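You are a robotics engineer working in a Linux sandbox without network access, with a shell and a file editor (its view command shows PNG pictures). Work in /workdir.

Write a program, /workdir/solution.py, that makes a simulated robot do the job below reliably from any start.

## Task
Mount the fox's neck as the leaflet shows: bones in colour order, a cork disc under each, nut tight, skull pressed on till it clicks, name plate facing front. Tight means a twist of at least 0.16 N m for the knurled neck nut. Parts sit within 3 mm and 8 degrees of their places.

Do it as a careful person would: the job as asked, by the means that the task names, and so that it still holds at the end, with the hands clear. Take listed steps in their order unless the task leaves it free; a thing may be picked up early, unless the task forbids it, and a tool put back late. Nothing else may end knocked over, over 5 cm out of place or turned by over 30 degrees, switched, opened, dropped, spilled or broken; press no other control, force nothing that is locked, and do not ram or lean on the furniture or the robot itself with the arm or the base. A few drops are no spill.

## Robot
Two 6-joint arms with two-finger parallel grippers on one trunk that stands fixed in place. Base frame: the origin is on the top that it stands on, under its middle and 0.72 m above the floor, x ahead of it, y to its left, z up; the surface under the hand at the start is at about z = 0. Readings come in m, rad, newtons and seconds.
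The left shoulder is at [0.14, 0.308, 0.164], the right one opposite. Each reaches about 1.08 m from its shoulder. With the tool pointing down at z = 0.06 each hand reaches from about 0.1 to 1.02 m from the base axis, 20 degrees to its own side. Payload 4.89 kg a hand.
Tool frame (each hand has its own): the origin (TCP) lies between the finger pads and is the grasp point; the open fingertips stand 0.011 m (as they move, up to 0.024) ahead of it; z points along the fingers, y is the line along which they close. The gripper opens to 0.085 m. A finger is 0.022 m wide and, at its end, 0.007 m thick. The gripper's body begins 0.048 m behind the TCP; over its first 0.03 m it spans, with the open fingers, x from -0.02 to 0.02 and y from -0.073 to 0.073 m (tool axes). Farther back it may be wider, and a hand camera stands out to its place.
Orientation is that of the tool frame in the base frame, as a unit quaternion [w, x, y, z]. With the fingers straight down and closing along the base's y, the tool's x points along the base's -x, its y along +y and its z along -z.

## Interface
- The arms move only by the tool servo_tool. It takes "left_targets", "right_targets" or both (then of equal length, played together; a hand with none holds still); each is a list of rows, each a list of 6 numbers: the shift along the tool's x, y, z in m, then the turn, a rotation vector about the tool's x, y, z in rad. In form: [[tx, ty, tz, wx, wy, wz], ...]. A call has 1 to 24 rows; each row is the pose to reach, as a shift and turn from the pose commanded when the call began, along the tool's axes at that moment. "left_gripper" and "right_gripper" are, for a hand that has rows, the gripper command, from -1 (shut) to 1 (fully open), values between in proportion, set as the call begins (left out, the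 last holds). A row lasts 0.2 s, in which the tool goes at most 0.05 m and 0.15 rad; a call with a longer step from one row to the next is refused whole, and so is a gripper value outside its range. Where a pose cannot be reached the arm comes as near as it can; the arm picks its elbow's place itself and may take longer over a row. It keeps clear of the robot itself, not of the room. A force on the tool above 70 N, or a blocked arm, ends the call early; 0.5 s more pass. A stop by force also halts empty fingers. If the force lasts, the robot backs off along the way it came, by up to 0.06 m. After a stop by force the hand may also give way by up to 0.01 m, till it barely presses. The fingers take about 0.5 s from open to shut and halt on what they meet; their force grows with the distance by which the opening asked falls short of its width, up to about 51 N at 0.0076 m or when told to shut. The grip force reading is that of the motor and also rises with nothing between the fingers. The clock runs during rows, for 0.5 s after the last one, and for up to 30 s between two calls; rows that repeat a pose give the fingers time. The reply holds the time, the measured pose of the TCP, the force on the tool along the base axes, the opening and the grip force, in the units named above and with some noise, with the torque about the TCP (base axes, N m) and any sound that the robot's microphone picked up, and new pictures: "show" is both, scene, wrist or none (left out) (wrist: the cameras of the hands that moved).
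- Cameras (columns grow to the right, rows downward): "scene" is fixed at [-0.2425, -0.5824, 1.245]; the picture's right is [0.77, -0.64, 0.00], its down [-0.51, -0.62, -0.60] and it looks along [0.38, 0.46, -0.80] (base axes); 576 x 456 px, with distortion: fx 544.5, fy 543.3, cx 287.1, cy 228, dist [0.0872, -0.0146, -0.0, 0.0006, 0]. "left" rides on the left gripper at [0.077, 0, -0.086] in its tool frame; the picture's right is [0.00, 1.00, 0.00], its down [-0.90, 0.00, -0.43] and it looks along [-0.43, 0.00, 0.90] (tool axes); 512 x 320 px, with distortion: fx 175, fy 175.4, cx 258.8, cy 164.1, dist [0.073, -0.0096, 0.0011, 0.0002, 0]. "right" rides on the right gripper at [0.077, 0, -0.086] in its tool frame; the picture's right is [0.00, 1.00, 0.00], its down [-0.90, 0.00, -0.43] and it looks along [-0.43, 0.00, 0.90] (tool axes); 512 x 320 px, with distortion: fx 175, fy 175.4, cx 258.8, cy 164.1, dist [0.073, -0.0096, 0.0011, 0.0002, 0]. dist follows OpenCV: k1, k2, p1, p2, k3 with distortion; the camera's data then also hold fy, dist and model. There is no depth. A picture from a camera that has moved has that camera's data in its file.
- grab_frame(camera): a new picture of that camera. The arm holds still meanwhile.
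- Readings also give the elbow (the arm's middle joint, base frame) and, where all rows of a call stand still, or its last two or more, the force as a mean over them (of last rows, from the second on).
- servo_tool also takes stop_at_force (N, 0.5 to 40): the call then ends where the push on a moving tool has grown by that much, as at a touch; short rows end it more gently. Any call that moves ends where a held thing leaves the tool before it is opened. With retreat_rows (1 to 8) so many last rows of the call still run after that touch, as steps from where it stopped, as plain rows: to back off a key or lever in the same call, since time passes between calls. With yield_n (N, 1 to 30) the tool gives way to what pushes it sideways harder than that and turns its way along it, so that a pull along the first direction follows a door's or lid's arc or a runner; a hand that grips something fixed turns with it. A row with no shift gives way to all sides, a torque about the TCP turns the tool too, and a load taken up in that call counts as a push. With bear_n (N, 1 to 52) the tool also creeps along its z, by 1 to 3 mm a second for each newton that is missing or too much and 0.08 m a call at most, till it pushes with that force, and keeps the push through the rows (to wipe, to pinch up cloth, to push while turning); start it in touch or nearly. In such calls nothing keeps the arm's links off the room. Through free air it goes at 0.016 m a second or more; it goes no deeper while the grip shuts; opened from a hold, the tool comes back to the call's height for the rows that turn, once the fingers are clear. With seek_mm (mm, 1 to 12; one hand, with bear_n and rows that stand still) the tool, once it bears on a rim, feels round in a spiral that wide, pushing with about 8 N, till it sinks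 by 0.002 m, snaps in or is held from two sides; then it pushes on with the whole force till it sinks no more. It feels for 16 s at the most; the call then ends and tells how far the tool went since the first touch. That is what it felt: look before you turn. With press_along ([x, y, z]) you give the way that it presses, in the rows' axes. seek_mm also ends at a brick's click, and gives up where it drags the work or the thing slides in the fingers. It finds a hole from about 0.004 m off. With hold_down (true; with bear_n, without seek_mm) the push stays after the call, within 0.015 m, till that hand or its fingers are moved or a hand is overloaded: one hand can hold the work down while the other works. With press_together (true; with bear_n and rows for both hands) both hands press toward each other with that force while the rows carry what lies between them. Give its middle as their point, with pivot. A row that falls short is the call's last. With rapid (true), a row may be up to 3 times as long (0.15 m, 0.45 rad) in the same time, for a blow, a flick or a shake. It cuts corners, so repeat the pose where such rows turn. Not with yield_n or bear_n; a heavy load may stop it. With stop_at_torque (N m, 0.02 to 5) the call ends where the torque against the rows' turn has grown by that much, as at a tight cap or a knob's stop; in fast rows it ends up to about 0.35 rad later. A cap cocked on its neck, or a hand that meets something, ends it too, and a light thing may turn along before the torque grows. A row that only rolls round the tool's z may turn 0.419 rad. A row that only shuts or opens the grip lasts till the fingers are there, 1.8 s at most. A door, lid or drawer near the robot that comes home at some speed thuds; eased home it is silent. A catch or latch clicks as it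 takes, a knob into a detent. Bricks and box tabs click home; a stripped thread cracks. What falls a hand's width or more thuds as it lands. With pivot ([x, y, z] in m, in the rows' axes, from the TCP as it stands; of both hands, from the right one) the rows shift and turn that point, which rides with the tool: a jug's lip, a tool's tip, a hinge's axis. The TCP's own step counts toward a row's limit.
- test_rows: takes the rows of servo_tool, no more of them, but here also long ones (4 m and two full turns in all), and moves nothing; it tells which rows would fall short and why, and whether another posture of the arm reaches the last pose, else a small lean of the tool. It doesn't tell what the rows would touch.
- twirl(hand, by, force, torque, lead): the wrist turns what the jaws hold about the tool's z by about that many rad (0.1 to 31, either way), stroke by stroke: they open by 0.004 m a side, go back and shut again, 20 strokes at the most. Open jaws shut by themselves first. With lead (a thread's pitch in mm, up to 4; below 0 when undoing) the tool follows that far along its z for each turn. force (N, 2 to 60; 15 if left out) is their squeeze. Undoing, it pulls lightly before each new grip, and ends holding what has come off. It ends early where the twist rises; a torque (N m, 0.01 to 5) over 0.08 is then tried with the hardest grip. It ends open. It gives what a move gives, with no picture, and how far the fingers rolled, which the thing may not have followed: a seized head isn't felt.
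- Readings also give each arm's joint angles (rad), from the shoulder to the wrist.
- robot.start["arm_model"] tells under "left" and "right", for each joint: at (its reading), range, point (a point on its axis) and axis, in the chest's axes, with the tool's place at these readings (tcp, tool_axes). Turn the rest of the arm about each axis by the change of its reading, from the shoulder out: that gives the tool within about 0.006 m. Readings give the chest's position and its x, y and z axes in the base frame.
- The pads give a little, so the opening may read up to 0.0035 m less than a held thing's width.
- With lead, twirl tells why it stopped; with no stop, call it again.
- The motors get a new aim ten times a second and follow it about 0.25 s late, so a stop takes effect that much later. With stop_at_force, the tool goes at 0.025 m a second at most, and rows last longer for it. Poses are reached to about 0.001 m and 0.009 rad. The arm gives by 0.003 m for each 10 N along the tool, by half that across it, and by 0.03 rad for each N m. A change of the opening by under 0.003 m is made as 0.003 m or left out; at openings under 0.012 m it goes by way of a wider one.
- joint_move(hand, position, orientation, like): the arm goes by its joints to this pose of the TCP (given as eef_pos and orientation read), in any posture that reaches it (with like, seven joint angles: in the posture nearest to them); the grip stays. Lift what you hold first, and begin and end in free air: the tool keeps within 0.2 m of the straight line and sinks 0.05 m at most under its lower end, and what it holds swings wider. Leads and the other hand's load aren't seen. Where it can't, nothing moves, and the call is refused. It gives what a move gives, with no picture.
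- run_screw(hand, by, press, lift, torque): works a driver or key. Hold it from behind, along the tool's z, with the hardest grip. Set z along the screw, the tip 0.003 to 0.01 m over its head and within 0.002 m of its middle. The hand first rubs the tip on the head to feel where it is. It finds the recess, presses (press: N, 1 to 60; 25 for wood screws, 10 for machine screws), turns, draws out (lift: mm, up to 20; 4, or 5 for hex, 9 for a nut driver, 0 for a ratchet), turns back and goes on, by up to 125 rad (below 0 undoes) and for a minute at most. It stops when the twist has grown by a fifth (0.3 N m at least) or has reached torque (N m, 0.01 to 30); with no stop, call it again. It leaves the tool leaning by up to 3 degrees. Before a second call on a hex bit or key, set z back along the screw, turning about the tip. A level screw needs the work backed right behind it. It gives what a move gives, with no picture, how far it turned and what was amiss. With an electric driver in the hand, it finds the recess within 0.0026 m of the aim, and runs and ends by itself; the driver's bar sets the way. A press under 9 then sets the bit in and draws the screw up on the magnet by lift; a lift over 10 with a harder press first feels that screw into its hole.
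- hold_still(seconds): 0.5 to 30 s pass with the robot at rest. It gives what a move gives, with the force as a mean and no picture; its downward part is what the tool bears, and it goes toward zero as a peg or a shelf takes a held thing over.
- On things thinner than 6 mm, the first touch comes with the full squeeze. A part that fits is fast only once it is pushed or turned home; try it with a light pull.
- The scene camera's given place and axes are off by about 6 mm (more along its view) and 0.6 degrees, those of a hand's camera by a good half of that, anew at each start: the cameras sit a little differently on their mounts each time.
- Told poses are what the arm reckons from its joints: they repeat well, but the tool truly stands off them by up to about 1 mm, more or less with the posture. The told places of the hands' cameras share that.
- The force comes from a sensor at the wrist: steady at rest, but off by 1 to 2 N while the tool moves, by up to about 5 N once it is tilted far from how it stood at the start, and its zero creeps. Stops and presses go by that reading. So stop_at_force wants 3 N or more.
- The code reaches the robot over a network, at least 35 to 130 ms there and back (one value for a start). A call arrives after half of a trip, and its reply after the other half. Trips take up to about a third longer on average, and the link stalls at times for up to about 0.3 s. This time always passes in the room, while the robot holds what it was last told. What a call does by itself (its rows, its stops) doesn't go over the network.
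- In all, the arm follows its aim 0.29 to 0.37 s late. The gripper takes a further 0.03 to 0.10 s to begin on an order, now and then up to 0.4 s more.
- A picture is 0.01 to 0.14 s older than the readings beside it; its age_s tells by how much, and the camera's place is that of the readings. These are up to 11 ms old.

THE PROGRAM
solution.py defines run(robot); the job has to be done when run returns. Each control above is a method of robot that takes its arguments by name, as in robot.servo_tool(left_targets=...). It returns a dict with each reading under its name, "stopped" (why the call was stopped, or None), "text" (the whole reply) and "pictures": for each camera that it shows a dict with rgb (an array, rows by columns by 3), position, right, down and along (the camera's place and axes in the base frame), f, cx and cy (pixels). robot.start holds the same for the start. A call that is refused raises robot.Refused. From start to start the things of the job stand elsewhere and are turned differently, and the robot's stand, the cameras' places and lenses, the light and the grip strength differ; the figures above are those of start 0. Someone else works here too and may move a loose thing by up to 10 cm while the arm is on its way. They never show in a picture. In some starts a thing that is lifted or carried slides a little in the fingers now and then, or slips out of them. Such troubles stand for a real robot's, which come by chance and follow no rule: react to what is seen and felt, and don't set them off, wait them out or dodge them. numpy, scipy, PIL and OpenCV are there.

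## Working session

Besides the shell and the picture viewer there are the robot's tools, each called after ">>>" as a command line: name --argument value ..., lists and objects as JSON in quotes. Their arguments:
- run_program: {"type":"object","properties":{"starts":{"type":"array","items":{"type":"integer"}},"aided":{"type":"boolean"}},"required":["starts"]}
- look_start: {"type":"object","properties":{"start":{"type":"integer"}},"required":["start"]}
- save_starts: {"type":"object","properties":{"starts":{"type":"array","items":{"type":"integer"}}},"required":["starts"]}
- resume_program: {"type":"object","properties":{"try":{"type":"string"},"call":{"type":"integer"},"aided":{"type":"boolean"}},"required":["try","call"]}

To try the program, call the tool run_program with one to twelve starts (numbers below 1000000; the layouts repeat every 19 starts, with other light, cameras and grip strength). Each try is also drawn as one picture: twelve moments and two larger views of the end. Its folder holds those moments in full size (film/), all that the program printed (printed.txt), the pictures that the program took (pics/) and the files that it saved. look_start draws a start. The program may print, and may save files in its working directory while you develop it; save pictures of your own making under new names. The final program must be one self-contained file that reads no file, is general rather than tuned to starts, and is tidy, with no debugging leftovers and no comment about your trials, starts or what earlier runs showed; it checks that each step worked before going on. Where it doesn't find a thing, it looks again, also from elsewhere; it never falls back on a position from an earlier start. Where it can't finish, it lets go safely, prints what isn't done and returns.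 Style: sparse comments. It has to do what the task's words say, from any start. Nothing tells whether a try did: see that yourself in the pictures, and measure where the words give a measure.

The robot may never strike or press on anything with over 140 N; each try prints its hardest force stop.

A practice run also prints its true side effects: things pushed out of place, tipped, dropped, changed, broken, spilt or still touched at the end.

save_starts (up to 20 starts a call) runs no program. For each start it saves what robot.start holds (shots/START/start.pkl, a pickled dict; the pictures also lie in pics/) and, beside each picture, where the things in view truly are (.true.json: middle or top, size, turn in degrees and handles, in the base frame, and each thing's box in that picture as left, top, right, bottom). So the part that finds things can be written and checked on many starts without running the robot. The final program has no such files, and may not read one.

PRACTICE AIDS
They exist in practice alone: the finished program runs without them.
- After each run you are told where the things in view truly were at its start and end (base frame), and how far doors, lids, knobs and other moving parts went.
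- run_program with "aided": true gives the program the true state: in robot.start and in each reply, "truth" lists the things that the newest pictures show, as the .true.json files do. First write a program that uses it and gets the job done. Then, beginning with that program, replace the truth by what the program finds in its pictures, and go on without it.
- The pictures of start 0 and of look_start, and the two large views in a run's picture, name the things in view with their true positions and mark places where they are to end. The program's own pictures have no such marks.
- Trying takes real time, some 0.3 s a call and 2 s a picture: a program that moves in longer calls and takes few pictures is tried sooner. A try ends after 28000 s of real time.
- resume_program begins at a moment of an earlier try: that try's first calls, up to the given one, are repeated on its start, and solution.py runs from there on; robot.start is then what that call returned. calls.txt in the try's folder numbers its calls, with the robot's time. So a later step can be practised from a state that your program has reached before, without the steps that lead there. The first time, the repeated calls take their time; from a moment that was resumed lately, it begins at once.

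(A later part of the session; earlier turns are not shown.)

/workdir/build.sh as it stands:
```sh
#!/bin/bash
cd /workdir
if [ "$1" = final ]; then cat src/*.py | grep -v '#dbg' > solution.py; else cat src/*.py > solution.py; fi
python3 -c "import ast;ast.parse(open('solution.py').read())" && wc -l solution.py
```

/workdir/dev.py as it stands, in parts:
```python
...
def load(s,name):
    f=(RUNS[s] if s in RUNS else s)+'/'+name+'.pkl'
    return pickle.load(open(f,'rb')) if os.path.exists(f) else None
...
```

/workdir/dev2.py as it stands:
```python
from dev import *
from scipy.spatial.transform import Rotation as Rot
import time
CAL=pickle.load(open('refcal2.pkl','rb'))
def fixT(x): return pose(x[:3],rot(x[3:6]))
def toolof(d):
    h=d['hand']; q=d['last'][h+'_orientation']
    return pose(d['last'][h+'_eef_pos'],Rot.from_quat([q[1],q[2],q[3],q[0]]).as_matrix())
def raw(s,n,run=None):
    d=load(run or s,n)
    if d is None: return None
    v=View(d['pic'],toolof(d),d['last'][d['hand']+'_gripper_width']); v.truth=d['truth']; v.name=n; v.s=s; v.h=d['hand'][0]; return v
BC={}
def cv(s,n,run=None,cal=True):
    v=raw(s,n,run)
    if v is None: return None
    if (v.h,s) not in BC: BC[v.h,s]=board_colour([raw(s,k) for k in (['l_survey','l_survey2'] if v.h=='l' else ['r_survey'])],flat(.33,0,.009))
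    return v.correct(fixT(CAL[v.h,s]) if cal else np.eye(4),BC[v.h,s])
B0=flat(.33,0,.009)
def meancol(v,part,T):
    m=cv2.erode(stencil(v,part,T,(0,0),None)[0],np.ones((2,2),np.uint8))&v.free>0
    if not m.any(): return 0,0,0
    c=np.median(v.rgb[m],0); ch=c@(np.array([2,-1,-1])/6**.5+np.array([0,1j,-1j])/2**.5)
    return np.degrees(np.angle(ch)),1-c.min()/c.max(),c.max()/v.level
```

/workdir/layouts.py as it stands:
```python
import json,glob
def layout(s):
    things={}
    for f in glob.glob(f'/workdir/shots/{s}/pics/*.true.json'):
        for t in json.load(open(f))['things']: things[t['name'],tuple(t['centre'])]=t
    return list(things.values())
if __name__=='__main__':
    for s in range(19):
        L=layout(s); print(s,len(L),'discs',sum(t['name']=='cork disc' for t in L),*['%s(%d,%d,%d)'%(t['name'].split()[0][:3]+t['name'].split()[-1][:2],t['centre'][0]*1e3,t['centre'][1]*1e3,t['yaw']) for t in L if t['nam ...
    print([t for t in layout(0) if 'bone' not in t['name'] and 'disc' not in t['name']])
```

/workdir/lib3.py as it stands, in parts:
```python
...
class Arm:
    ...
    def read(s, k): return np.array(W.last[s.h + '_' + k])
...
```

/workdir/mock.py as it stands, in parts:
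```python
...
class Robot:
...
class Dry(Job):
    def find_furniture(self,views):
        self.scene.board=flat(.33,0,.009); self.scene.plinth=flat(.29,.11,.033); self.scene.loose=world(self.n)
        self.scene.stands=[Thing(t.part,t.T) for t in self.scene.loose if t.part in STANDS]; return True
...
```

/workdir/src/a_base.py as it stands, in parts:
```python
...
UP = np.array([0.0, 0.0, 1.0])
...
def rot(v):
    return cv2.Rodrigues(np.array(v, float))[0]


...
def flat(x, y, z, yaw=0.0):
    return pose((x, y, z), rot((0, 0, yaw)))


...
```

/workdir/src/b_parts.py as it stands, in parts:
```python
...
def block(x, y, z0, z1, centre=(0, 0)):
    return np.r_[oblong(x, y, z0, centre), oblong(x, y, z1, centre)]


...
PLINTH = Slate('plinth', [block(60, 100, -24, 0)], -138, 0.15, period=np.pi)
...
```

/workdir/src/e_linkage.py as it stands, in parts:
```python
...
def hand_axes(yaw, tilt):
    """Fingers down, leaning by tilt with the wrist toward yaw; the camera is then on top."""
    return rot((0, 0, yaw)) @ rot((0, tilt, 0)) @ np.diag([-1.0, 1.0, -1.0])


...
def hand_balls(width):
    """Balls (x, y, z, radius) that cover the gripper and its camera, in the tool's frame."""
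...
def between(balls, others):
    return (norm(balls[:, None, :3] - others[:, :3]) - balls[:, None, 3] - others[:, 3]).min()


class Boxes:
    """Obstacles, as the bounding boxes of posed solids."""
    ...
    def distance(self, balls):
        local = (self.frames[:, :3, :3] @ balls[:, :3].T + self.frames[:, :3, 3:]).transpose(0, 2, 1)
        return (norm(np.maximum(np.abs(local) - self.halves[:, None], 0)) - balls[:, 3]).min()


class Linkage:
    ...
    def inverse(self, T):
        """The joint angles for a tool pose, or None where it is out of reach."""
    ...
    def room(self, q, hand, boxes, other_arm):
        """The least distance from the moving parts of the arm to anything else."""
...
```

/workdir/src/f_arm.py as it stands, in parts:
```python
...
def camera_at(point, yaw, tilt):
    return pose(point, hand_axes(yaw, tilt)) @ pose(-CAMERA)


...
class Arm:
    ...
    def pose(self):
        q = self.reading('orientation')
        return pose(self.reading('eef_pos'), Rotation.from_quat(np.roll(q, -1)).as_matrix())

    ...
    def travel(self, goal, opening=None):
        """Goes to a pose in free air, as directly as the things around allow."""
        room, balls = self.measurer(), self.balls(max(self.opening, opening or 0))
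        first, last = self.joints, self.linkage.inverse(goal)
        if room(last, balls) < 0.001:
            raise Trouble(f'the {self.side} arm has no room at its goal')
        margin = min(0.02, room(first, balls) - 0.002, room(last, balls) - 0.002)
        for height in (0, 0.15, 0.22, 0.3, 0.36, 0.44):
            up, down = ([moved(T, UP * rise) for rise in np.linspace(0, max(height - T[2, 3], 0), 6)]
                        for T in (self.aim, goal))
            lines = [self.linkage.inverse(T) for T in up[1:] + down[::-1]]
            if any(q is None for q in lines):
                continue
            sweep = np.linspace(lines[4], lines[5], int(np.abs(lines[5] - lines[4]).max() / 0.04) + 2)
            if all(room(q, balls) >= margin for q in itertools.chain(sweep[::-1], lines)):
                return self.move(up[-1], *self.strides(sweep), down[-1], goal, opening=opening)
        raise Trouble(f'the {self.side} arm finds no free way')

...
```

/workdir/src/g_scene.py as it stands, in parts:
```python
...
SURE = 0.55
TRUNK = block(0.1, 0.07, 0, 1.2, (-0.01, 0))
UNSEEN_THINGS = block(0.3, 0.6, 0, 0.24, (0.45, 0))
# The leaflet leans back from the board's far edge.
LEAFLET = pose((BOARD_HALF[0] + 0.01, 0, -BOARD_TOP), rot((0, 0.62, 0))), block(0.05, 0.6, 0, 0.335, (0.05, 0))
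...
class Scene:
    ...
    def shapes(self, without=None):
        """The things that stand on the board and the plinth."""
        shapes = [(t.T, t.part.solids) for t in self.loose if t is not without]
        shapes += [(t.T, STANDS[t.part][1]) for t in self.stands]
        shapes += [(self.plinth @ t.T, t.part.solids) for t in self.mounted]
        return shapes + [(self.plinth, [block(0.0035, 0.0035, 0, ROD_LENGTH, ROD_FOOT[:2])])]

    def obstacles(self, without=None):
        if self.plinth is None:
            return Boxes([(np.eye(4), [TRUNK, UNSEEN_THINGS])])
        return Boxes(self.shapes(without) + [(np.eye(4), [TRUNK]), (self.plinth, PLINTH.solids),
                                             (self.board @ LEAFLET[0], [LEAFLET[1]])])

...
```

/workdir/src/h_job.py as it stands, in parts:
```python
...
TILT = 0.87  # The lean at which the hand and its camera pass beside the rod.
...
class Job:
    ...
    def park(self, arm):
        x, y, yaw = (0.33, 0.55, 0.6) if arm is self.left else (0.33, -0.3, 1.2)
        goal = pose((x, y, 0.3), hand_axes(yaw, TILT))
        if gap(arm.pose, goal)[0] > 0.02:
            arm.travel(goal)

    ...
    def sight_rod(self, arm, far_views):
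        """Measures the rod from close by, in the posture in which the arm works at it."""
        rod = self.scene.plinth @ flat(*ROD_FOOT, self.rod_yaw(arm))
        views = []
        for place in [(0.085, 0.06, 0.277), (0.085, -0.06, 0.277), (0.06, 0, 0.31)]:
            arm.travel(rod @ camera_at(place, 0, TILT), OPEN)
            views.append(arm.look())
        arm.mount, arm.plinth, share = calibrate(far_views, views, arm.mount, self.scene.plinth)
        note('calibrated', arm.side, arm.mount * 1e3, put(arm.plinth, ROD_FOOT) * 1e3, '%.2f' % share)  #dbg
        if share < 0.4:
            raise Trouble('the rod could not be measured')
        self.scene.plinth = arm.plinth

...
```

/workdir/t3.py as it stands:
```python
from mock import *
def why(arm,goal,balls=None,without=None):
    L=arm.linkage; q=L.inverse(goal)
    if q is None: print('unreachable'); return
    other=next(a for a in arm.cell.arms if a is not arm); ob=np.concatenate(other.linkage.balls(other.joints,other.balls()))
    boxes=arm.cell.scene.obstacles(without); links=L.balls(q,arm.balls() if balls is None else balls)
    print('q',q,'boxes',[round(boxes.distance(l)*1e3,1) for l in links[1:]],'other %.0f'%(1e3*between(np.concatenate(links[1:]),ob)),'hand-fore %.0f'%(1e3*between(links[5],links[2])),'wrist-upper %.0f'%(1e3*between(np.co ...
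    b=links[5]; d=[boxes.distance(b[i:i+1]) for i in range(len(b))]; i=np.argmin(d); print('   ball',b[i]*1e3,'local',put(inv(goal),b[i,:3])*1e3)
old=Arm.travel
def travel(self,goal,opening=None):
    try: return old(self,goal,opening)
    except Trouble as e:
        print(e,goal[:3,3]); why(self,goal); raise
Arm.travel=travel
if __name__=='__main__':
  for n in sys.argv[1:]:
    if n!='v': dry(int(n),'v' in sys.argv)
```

```bash
cd /workdir && python3 t3.py 1 2>/dev/null; grep -n "rod\|side" runs/012_start0/*.txt | head -0; python3 - <<'E'
from dev2 import *
for n in sorted(glob.glob('runs/012_start0/r_*.pkl')):
    d=pickle.load(open(n,'rb')); T=toolof(d); print(n.split('/')[-1],T[:3,3]*1e3,'z',T[:3,2],'cam',np.array(d['pic']['position'])*1e3, np.array(d['last']['right_joint angles']))
E
```

```text
the right arm has no room at its goal [0.24 0.15 0.2 ]
q [ 1.16  0.8   0.86  0.83  1.88 -0.27] boxes [np.float64(-44.3), np.float64(38.4), np.float64(175.1), np.float64(213.4), np.float64(51.6)] other -45 hand-fore 61 wrist-upper 265 low [381, 370, 296, 182]
   ball [286.   137.64 197.28   3.5 ] local [  7.49 -46.     7.6 ]
1 time 16 calls 7 cpu 0 mounted 0
r_blue.pkl [ 291.  -289.1   84.5] z [-0.   -0.77 -0.64] cam [ 291.2 -272.5  197.9] [ 0.59  0.06  0.    2.35  1.82  2.26 -0.77]
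r_fing0.pkl [330.8 -99.6  69.3] z [-0.76  0.   -0.65] cam [347.1 -99.4 182.6] [0.37 0.42 0.   1.85 1.44 1.29 0.25]
r_fing1.pkl [330.9 -99.8  69.4] z [-0.76  0.   -0.65] cam [347.1 -99.6 182.7] [0.37 0.42 0.   1.85 1.44 1.29 0.25]
r_green.pkl [ 214.7 -288.4   84.2] z [-0.   -0.76 -0.65] cam [ 214.3 -272.3  197.5] [ 0.72 -0.05  0.    2.44  1.73  2.18 -0.63]
r_nut.pkl [440.2  -0.8  78.7] z [-0.63  0.43 -0.65] cam [453.6  -9.3 192.2] [0.32 0.52 0.   1.71 1.61 0.92 0.7 ]
r_nut1.pkl [440.7   0.4  79.6] z [ 0.  0. -1.] cam [399.6  64.5 165.1] [0.6  0.34 0.   1.9  2.24 1.57 1.59]
r_nut_grip.pkl [440.3  -0.3  35.5] z [ 0.  0. -1.] cam [399.8  64.4 121. ] [0.6  0.41 0.   1.94 2.35 1.57 1.6 ]
r_orange.pkl [ 214.9 -377.4   83. ] z [-0.   -0.76 -0.65] cam [ 214.6 -361.1  196.3] [ 0.46 -0.28  0.    2.67  1.91  2.32 -0.91]
r_pink.pkl [ 291.7 -378.7   84.1] z [ 0.   -0.76 -0.65] cam [ 291.6 -362.3  197.4] [ 0.35 -0.09  0.    2.57  2.1   2.37 -1.07]
r_purple.pkl [ 366.9 -378.6   83.9] z [ 0.   -0.77 -0.64] cam [ 366.3 -361.7  197.4] [ 0.28  0.07  0.    2.44  2.2   2.4  -1.15]
r_red.pkl [ 215.1 -190.1   84.9] z [-0.41 -0.65 -0.64] cam [ 223.8 -175.4  198.1] [ 0.69  0.21  0.    2.1   1.46  1.81 -0.2 ]
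r_rod0.pkl [261.1 149.  196.2] z [ 0.   -0.76 -0.65] cam [260.6 164.9 309.6] [ 1.14  0.81  0.    0.83  0.83  1.9  -0.29]
r_rod1.pkl [360.8 147.8 195.7] z [-0.   -0.77 -0.64] cam [360.8 164.7 309.1] [ 1.02  0.92  0.    0.65  0.77  1.98 -0.38]
r_rod2.pkl [300.9 124.  216.4] z [ 0.   -0.76 -0.65] cam [300.6 140.1 329.6] [ 1.08  0.77  0.    0.87  0.83  1.94 -0.34]
r_rodb0.pkl [359.5  12.1 195.7] z [ 0.    0.76 -0.65] cam [359.5  -3.6 308.8] [ 0.34 -0.02  0.    2.37  2.72  0.77  2.06]
r_rodb1.pkl [240.   11.8 196.9] z [-0.01  0.76 -0.65] cam [240.7  -4.5 310.4] [ 0.48 -0.22  0.    2.56  2.84  0.83  2.25]
r_rodb2.pkl [300.3  36.6 216.4] z [-0.    0.76 -0.65] cam [300.4  20.6 329.8] [ 0.47 -0.1   0.    2.4   2.79  0.82  2.23]
r_survey.pkl [ 438.  -240.   274.2] z [-0.29  0.   -0.96] cam [ 390.4 -239.5  378.6] [ 0.1  -0.04  0.    1.75  1.41  1.54  0.1 ]
r_teal.pkl [ 443.1 -288.8   84.4] z [-0.   -0.76 -0.65] cam [ 443.1 -272.8  197.9] [ 0.41  0.29  0.    2.1   1.95  2.34 -0.97]
r_yellow.pkl [ 366.8 -289.5   84.5] z [ 0.   -0.76 -0.65] cam [ 365.7 -272.7  197.8] [ 0.49  0.17  0.    2.25  1.91  2.31 -0.87]
```

View /workdir/runs/012_start0/film.png

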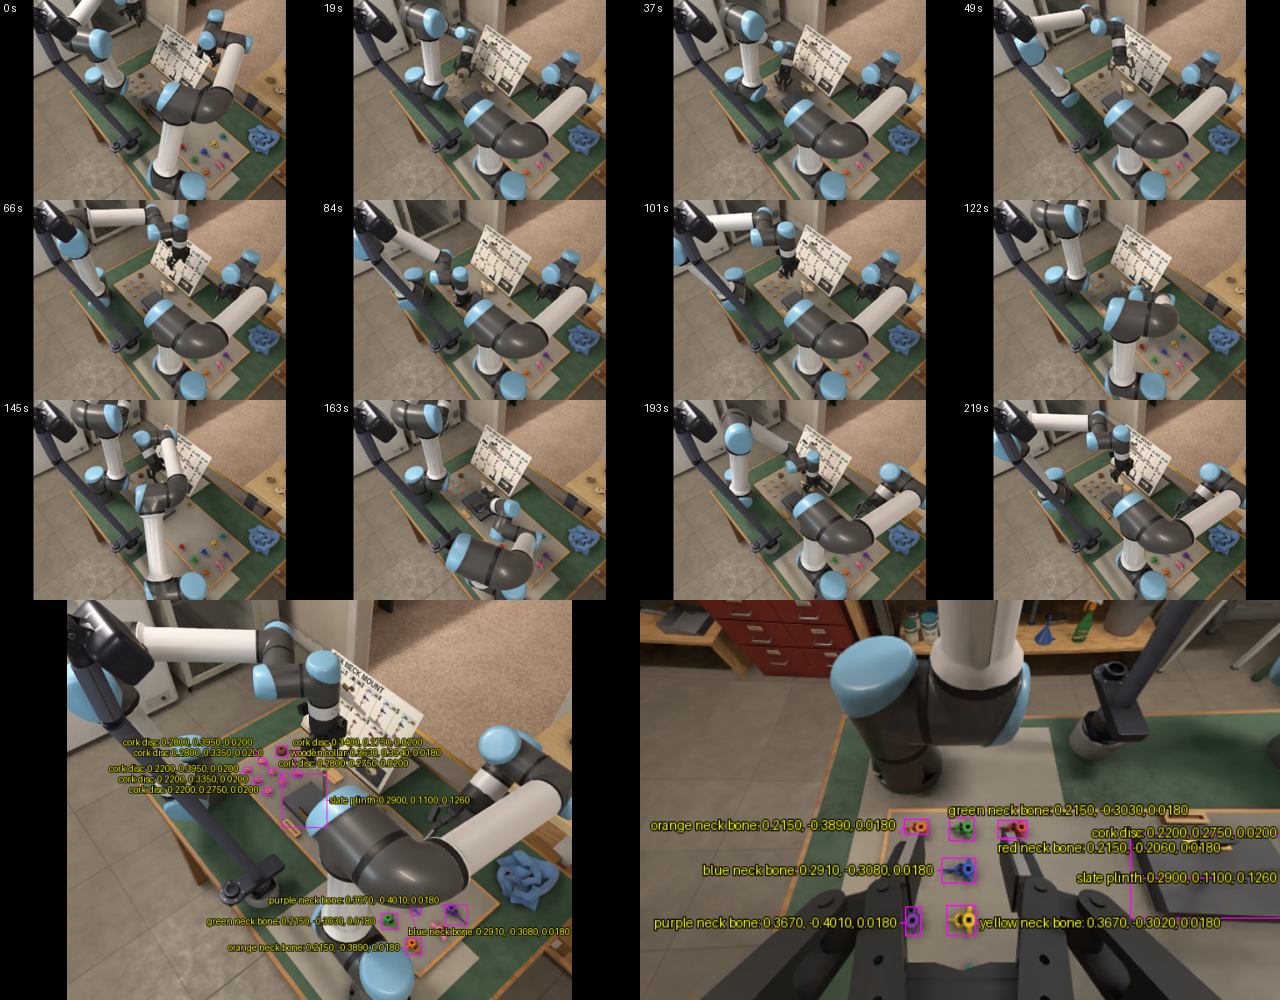

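```bash
cd /workdir && python3 - <<'E'
import pickle,numpy as np
np.set_printoptions(precision=3,suppress=True,linewidth=200)
s=pickle.load(open('shots/1/start.pkl','rb'))
for h in('left','right'):
    m=s['arm_model'][h]
    for k,v in m.items(): print(h,k,np.array(v))
E
```

```text
left at [-0.659 -0.102  0.     1.782  1.68   1.571 -0.659]
left range [[-2.967  2.967]
 [-1.658  1.955]
 [ 0.     0.   ]
 [ 0.035  2.862]
 [-1.152  4.765]
 [-2.967  2.967]
 [-3.054  3.054]]
left point [[0.06  0.42  0.   ]
 [0.144 0.311 0.   ]
 [0.144 0.311 0.   ]
 [0.03  0.388 0.423]
 [0.338 0.627 0.38 ]
 [0.416 0.526 0.38 ]
 [0.495 0.588 0.28 ]]
left axis [[ 0.     0.    -1.   ]
 [-0.613  0.79   0.   ]
 [ 0.     0.     0.   ]
 [-0.613  0.79   0.   ]
 [ 0.613 -0.79   0.   ]
 [ 0.79   0.613 -0.   ]
 [ 0.     0.     1.   ]]
left slides [False False False False False False False]
left tcp [0.495 0.588 0.138]
left tool_axes [[-1. -0.  0.]
 [-0.  1. -0.]
 [-0. -0. -1.]]
right at [0.622 0.277 0.    1.445 1.723 1.572 0.62 ]
right range [[-2.967  2.967]
 [-1.658  1.955]
 [ 0.     0.   ]
 [ 0.035  2.862]
 [-1.152  4.765]
 [-2.967  2.967]
 [-3.054  3.054]]
right point [[ 0.06  -0.42   0.   ]
 [-0.02  -0.308  0.   ]
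 [-0.02  -0.308  0.   ]
 [ 0.15  -0.347  0.409]
 [ 0.465 -0.121  0.35 ]
 [ 0.391 -0.018  0.35 ]
 [ 0.473  0.041  0.25 ]]
right axis [[ 0.     0.     1.   ]
 [-0.583  0.813  0.   ]
 [ 0.     0.     0.   ]
 [-0.583  0.813  0.   ]
 [ 0.583 -0.813  0.   ]
 [-0.813 -0.583 -0.001]
 [ 0.002 -0.    -1.   ]]
right slides [False False False False False False False]
right tcp [0.473 0.041 0.108]
right tool_axes [[-1.    -0.001 -0.002]
 [-0.001  1.    -0.   ]
 [ 0.002 -0.    -1.   ]]
```

```bash
cd /workdir && grep -n -i "park" lib*.py body.py | head; cat shots/1/pics/000_scene.json; python3 -c "
import cv2
im=cv2.imread('shots/1/pics/000_scene.png'); im=cv2.resize(im,None,fx=2,fy=2,interpolation=cv2.INTER_CUBIC); cv2.imwrite('v/s1.png',im)"
```

```text
{"position": [-0.2286, -0.3841, 0.9874], "right": [0.6441, -0.7649, 0.0], "down": [-0.5901, -0.4969, -0.6362], "along": [0.4867, 0.4098, -0.7715], "f": 470.0, "cx": 287.1, "cy": 228.0, "fy": 469.0, "dist": [0.0872, -0.0146, -0.0, 0.0006, 0], "model": "radial", "age_s": 0.079}
```

View /workdir/shots/1/pics/000_scene.png

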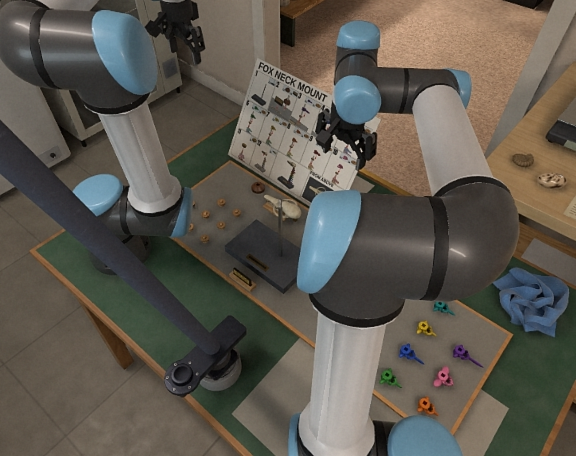

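```bash
cd /workdir && python3 - <<'E'
import json,numpy as np
c=json.load(open('shots/1/pics/000_scene.json')); R=np.array([c['right'],c['down'],c['along']]).T; p=np.array(c['position'])
for uv in [(213,345),(110,248),(0,143),(180,375),(235,328),(222,375)]:
    r=(np.array(uv)-[c['cx'],c['cy']])/c['f']; r=r/(1+.0872*r@r); w=R@[*r,1]; print(uv,(p+w*(0-p[1])/w[1]).round(3))
E
python3 - <<'E'
import pickle,numpy as np,glob
for n in ['r_rod0','r_blue','l_rod0','l_slot0']:
    d=pickle.load(open(f'/workdir/runs/012_start0/{n}.pkl','rb')); l=d['last']; print(n,[ (k,l[k]) for k in l if 'eef_pos' in k or 'joint' in k])
E
```

```text
(213, 345) [-0.002  0.     0.11 ]
(110, 248) [-0.102  0.     0.532]
(0, 143) [-0.144  0.     0.72 ]
(180, 375) [-0.085  0.     0.12 ]
(235, 328) [ 0.058 -0.     0.093]
(222, 375) [ 0.001  0.    -0.044]
r_rod0 [('left_eef_pos', [0.3307, 0.5506, 0.3011]), ('left_joint angles', [-0.785, 0.028, 0.0, 1.686, 0.853, 1.716, -0.12]), ('right_eef_pos', [0.2611, 0.149, 0.1962]), ('right_joint angles', [1.138, 0.813, 0.0, 0.834, 0.831, 1.899, -0.29]), ("right joints allow a turn about the tool's z of", [1.571, -2.618])]
r_blue [('left_eef_pos', [0.3306, 0.5505, 0.3011]), ('left_joint angles', [-0.785, 0.028, 0.0, 1.686, 0.853, 1.716, -0.122]), ('right_eef_pos', [0.291, -0.2891, 0.0845]), ('right_joint angles', [0.59, 0.059, 0.0, 2.354, 1.824, 2.257, -0.766]), ("right joints allow a turn about the tool's z of", [3.84, -2.269])]
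l_rod0 [('left_eef_pos', [0.2876, 0.1695, 0.1955]), ('left_joint angles', [-0.119, -0.295, 0.0, 2.281, 1.337, 0.944, 0.658]), ('right_eef_pos', [0.438, -0.2401, 0.2743]), ('right_joint angles', [0.099, -0.045, 0.0, 1.754, 1.412, 1.541, 0.098]), ("left joints allow a turn about the tool's z of", [3.665, -2.269])]
l_slot0 [('left_eef_pos', [0.2148, 0.1006, 0.0951]), ('left_joint angles', [0.728, -0.187, 0.0, 2.433, 2.251, 1.564, -0.846]), ('right_eef_pos', [0.438, -0.2399, 0.2743]), ('right_joint angles', [0.101, -0.045, 0.0, 1.754, 1.412, 1.541, 0.098]), ("left joints allow a turn about the tool's z of", [2.094, -3.84])]
```

```bash
cd /workdir && python3 - <<'E'
p='src/g_scene.py'
s=open(p).read()
s=s.replace("""TRUNK = block(0.1, 0.07, 0, 1.2, (-0.01, 0))
""","""TRUNK = [(np.eye(4), [block(0.09, 0.05, 0, 0.14, (-0.02, 0))]),
         (pose((0, 0, 0.11), rot((0, -0.23, 0))), [block(0.035, 0.035, 0, 1.0)])]
""")
s=s.replace("return Boxes([(np.eye(4), [TRUNK, UNSEEN_THINGS])])","return Boxes(TRUNK + [(np.eye(4), [UNSEEN_THINGS])])")
s=s.replace("""        return Boxes(self.shapes(without) + [(np.eye(4), [TRUNK]), (self.plinth, PLINTH.solids),
                                             (self.board @ LEAFLET[0], [LEAFLET[1]])])""","""        furniture = [(self.plinth, PLINTH.solids), (self.board @ LEAFLET[0], [LEAFLET[1]])]
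        return Boxes(TRUNK + furniture + self.shapes(without))""")
open(p,'w').write(s)
E
cat > t4.py <<'E'
from mock import *
R=Robot(1); J=R.job=Dry(R); J.n=1; J.find_furniture(0); L,Rt=J.left,J.right; hb=hand_balls(.06); boxes=J.scene.obstacles()
def balls(a,T):
    q=a.linkage.inverse(T); return None if q is None else np.concatenate(a.linkage.balls(q,hb))
rod=np.array([.3,.08,0])
workR=[pose(rod+UP*z,hand_axes(np.pi/2,TILT)) for z in (.06,.12,.2,.29)]+[flat(.3,.08,.033,np.pi/2)@camera_at(p,0,TILT) for p in [(0.085, 0.04, 0.277), (0.085, -0.06, 0.277), (0.06, 0, 0.31)]]+[pose(rod+UP*.28,hand_axes(0,0))]
workL=[pose(rod+UP*z,hand_axes(1.0,TILT)) for z in (.05,.12,.2,.29)]+[pose((.246,.11,.064),hand_axes(-1.57,0)),pose((.192,.11,.04),hand_axes(-1.57,0)),pose((.3,.08,.28),hand_axes(-1.57,0)),pose((.43,.15,.04),hand_axes(-1.57,0))]
for a,o,work,xs,ys in ((L,Rt,workR,np.arange(.25,.65,.05),np.arange(.25,.7,.05)),(Rt,L,workL,np.arange(.25,.55,.05),np.arange(-.4,-.1,.05))):
    W=np.concatenate([balls(o,T) for T in work]); res=[]
    print([round(1e3*boxes.distance(np.concatenate(o.linkage.balls(o.linkage.inverse(T),hb)[1:]))) for T in work])
    for x,y,z,yaw,tilt in itertools.product(xs,ys,(.2,.3,.4),(0,.6,1.2),(TILT,)):
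        T=pose((x,y,z),hand_axes(yaw,tilt)); b=balls(a,T)
        if b is None: continue
        res.append((between(b,W),boxes.distance(b[3:]),x,y,z,yaw,*a.linkage.inverse(T)))
    res=np.array(res); res=res[res[:,1]>.03]; np.set_printoptions(precision=3); print(res[np.argsort(-res[:,0])][:14])
    T=pose((.33,.55,.3),hand_axes(.6,TILT)) if a is L else pose((.33,-.3,.3),hand_axes(1.2,TILT)); print('now',[round(1e3*between(balls(a,T),balls(o,U))) for U in work])
E
python3 t4.py
```

```text
[3, 3, 26, 41, 45, 50, 34, 34]
[[ 0.032  0.099  0.25   0.5    0.4    0.    -0.568 -0.239  1.682  0.658  1.994 -0.39 ]
 [ 0.032  0.099  0.25   0.5    0.3    0.    -0.568 -0.239  1.938  0.914  1.994 -0.39 ]
 [ 0.03   0.11   0.3    0.45   0.4    0.    -0.391 -0.124  1.582  0.626  1.866 -0.259]
 [ 0.026  0.106  0.25   0.45   0.4    0.    -0.444 -0.251  1.684  0.615  1.905 -0.298]
 [ 0.018  0.099  0.25   0.5    0.2    0.    -0.568 -0.169  2.149  1.195  1.994 -0.39 ]
 [ 0.017  0.11   0.3    0.45   0.2    0.    -0.391 -0.052  2.038  1.156  1.866 -0.259]
 [ 0.016  0.102  0.3    0.5    0.4    0.    -0.502 -0.114  1.577  0.659  1.947 -0.34 ]
 [ 0.015  0.102  0.3    0.5    0.3    0.    -0.502 -0.109  1.829  0.915  1.947 -0.34 ]
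 [ 0.012  0.088  0.25   0.45   0.3    0.6   -0.747 -0.267  1.944  0.813  1.683 -0.095]
 [ 0.011  0.092  0.25   0.55   0.4    0.    -0.679 -0.213  1.669  0.712  2.071 -0.479]
 [ 0.011  0.113  0.35   0.45   0.4    0.    -0.349 -0.001  1.465  0.625  1.835 -0.23 ]
 [ 0.011  0.088  0.25   0.45   0.4    0.6   -0.747 -0.262  1.685  0.558  1.683 -0.095]
 [ 0.011  0.092  0.25   0.55   0.3    0.    -0.679 -0.209  1.923  0.968  2.071 -0.479]
 [ 0.009  0.108  0.45   0.25   0.2    1.2   -0.303  0.011  2.018  1.392  0.931  0.679]]
now [37, 36, 36, 36, -27, 55, 16, 165]
[-2, 3, 25, 40, 9, -6, 34, 6]
[[ 0.294  0.133  0.4   -0.4    0.4    0.6   -0.019  0.066  1.409  0.707  2.031 -0.431]
 [ 0.294  0.133  0.35  -0.4    0.4    0.6   -0.022 -0.053  1.529  0.709  2.032 -0.433]
 [ 0.294  0.133  0.4   -0.4    0.3    0.6   -0.019  0.073  1.657  0.963  2.031 -0.431]
 [ 0.292  0.108  0.4   -0.4    0.2    0.6   -0.019  0.141  1.848  1.221  2.031 -0.431]
 [ 0.291  0.124  0.4   -0.35   0.4    0.    -0.123  0.138  1.312  0.584  1.665 -0.08 ]
 [ 0.291  0.124  0.4   -0.35   0.3    0.    -0.123  0.139  1.566  0.839  1.665 -0.08 ]
 [ 0.291  0.123  0.35  -0.35   0.3    0.    -0.136  0.019  1.696  0.851  1.675 -0.089]
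 [ 0.291  0.123  0.35  -0.35   0.4    0.    -0.136  0.015  1.445  0.595  1.675 -0.089]
 [ 0.291  0.122  0.35  -0.35   0.2    0.    -0.136  0.085  1.893  1.113  1.675 -0.089]
 [ 0.291  0.122  0.3   -0.35   0.2    0.    -0.153 -0.035  2.017  1.117  1.688 -0.099]
 [ 0.291  0.122  0.3   -0.35   0.4    0.    -0.153 -0.106  1.56   0.59   1.688 -0.099]
 [ 0.291  0.122  0.3   -0.35   0.3    0.    -0.153 -0.103  1.814  0.846  1.688 -0.099]
 [ 0.291  0.109  0.25  -0.4    0.4    0.    -0.312 -0.247  1.677  0.585  1.807 -0.205]
 [ 0.291  0.109  0.25  -0.4    0.3    0.    -0.312 -0.25   1.935  0.84   1.807 -0.205]]
now [294, 244, 198, 166, 207, 247, 122, 217]
```

```bash
cd /workdir && python3 - <<'E'
p='src/h_job.py'
s=open(p).read()
s=s.replace("x, y, yaw = (0.33, 0.55, 0.6) if arm is self.left else (0.33, -0.3, 1.2)","x, y, yaw = (0.27, 0.49, 0.0) if arm is self.left else (0.33, -0.3, 1.2)")
s=s.replace("[(0.085, 0.06, 0.277), (0.085, -0.06, 0.277), (0.06, 0, 0.31)]","[(0.085, 0.035, 0.277), (0.085, -0.07, 0.277), (0.06, -0.01, 0.31)]")
open(p,'w').write(s)
E
python3 t3.py 1 2>&1 | tail -22
```

```text
the left arm finds no free way [0.31 0.09 0.29]
q [ 0.11 -0.26  2.04  1.3   0.81  0.92] boxes [np.float64(156.5), np.float64(321.2), np.float64(250.1), np.float64(225.7), np.float64(20.0)] other 173 hand-fore 110 wrist-upper 244 low [450, 439, 393, 262]
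   ball [300.    80.   274.02  12.  ] local [-6.78  0.   20.59]
cork disc: the left arm finds no free way
   TROUBLE the left arm finds no free way
   put down cork disc [340. 400.   9.]
1 time 773 calls 338 cpu 6 mounted 20
```

```bash
cd /workdir && python3 - <<'E'
p='src/f_arm.py'
s=open(p).read()
s=s.replace("""        margin = min(0.02, room(first, balls) - 0.002, room(last, balls) - 0.002)
        for height in (0, 0.15, 0.22, 0.3, 0.36, 0.44):
""","""        at_ends = min(room(first, balls), room(last, balls)) - 0.002
        for margin, height in itertools.product((0.02, 0.007), (0, 0.15, 0.22, 0.3, 0.36, 0.44)):
""").replace("if all(room(q, balls) >= margin for q","if all(room(q, balls) >= min(margin, at_ends) for q")
open(p,'w').write(s)
E
python3 t3.py $(seq 0 18) 2>&1 | cut -c1-220 | grep -v "^q \|ball"
```

```text
0 time 750 calls 325 cpu 6 mounted 20
1 time 750 calls 325 cpu 6 mounted 20
2 time 750 calls 325 cpu 6 mounted 20
3 time 761 calls 328 cpu 6 mounted 20
   put down purple bone [ 380. -400.    9.]
   put down yellow bone [ 360. -280.    9.]
4 time 826 calls 357 cpu 6 mounted 20
5 time 758 calls 327 cpu 6 mounted 20
the left arm finds no free way [0.31 0.09 0.3 ]
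collar: the left arm finds no free way
   TROUBLE the left arm finds no free way
   put down collar [400.  80.   9.]
6 time 774 calls 339 cpu 6 mounted 20
7 time 749 calls 325 cpu 6 mounted 20
the left arm finds no free way [ 0.44 -0.28  0.09]
teal bone: the left arm finds no free way
   TROUBLE the left arm finds no free way
the left arm finds no free way [ 0.44 -0.28  0.09]
teal bone: the left arm finds no free way
   TROUBLE the left arm finds no free way
the left arm finds no free way [ 0.44 -0.28  0.09]
teal bone: the left arm finds no free way
   TROUBLE the left arm finds no free way
the left arm finds no free way [ 0.44 -0.28  0.09]
teal bone: the left arm finds no free way
   TROUBLE the left arm finds no free way
Not done: teal bone, cork disc, green bone, cork disc, yellow bone, cork disc, orange bone, cork disc, red bone, cork disc, pink bone, nut, skull
8 time 301 calls 126 cpu 3 mounted 7
9 time 752 calls 326 cpu 6 mounted 20
10 time 750 calls 325 cpu 6 mounted 20
11 time 753 calls 326 cpu 6 mounted 20
12 time 753 calls 326 cpu 6 mounted 20
   put down yellow bone [ 360. -300.    9.]
13 time 779 calls 338 cpu 6 mounted 20
14 time 768 calls 330 cpu 6 mounted 20
   put down yellow bone [ 380. -300.    9.]
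15 time 776 calls 338 cpu 6 mounted 20
16 time 750 calls 325 cpu 6 mounted 20
17 time 750 calls 325 cpu 6 mounted 20
18 time 749 calls 325 cpu 6 mounted 20
```

```bash
cd /workdir && ./build.sh
```

```text
1399 solution.py
```

>>> run_program --starts '[1]'

```text
start 1: the program ran to its end; ended at 229 s after 108 calls; force stops 0; side effects: none; picture: runs/014_start1/film.png
truly, at the start (base frame, m): slate plinth middle [0.29, 0.11, 0.126], turned -90.0 degrees; wooden collar middle [0.454, 0.299, 0.018], turned -108.0 degrees; cork disc middle [0.22, 0.275, 0.02], turned -90.0 degrees; purple neck bone middle [0.367, -0.401, 0.018], turned -90.0 degrees; cork disc middle [0.22, 0.335, 0.02], turned -90.0 degrees; blue neck bone middle [0.291, -0.308, 0.018], turned -90.0 degrees; teal neck bone middle [0.443, -0.305, 0.018], turned -90.0 degrees; cork disc middle [0.28, 0.275, 0.02], turned -90.0 degrees; green neck bone middle [0.215, -0.303, 0.018], turned -90.0 degrees; cork disc middle [0.28, 0.335, 0.02], turned -90.0 degrees; yellow neck bone middle [0.367, -0.302, 0.018], turned -90.0 degrees; orange neck bone middle [0.215, -0.389, 0.018], turned -90.0 degrees; cork disc middle [0.34, 0.275, 0.02], turned -90.0 degrees; cork disc middle [0.34, 0.335, 0.02], turned -90.0 degrees; pink neck bone middle [0.291, -0.386, 0.018], turned -90.0 degrees; fox name plate middle [0.192, 0.11, 0.029], turned -90.0 degrees
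truly, at the end (base frame, m): slate plinth middle [0.29, 0.11, 0.126], turned -90.0 degrees; wooden collar middle [0.3, 0.081, 0.042], turned -122.0 degrees; cork disc middle [0.22, 0.275, 0.02], turned -90.0 degrees; purple neck bone middle [0.367, -0.401, 0.018], turned -90.0 degrees; cork disc middle [0.22, 0.335, 0.02], turned -90.0 degrees; blue neck bone middle [0.291, -0.308, 0.018], turned -90.0 degrees; teal neck bone middle [0.443, -0.305, 0.018], turned -90.0 degrees; cork disc middle [0.28, 0.275, 0.02], turned -90.0 degrees; green neck bone middle [0.215, -0.303, 0.018], turned -90.0 degrees; cork disc middle [0.28, 0.335, 0.02], turned -90.0 degrees; yellow neck bone middle [0.367, -0.302, 0.018], turned -90.0 degrees; orange neck bone middle [0.215, -0.389, 0.018], turned -90.0 degrees; cork disc middle [0.34, 0.275, 0.02], turned -90.0 degrees; red neck bone middle [0.215, -0.206, 0.018], turned -90.0 degrees; cork disc middle [0.34, 0.335, 0.02], turned -90.0 degrees; pink neck bone middle [0.291, -0.386, 0.018], turned -90.0 degrees
name plate: the name plate has shifted in the fingers
name plate: the fingers met something on the way to the name plate
name plate: the fingers met something on the way to the name plate
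name plate: the fingers met something on the way to the name plate
Not done: name plate, cork disc, purple bone, cork disc, blue bone, cork disc, teal bone, cork disc, green bone, cork disc, yellow bone, cork disc, orange bone, cork disc, red bone, cork disc, pink bone, nut, skull
```

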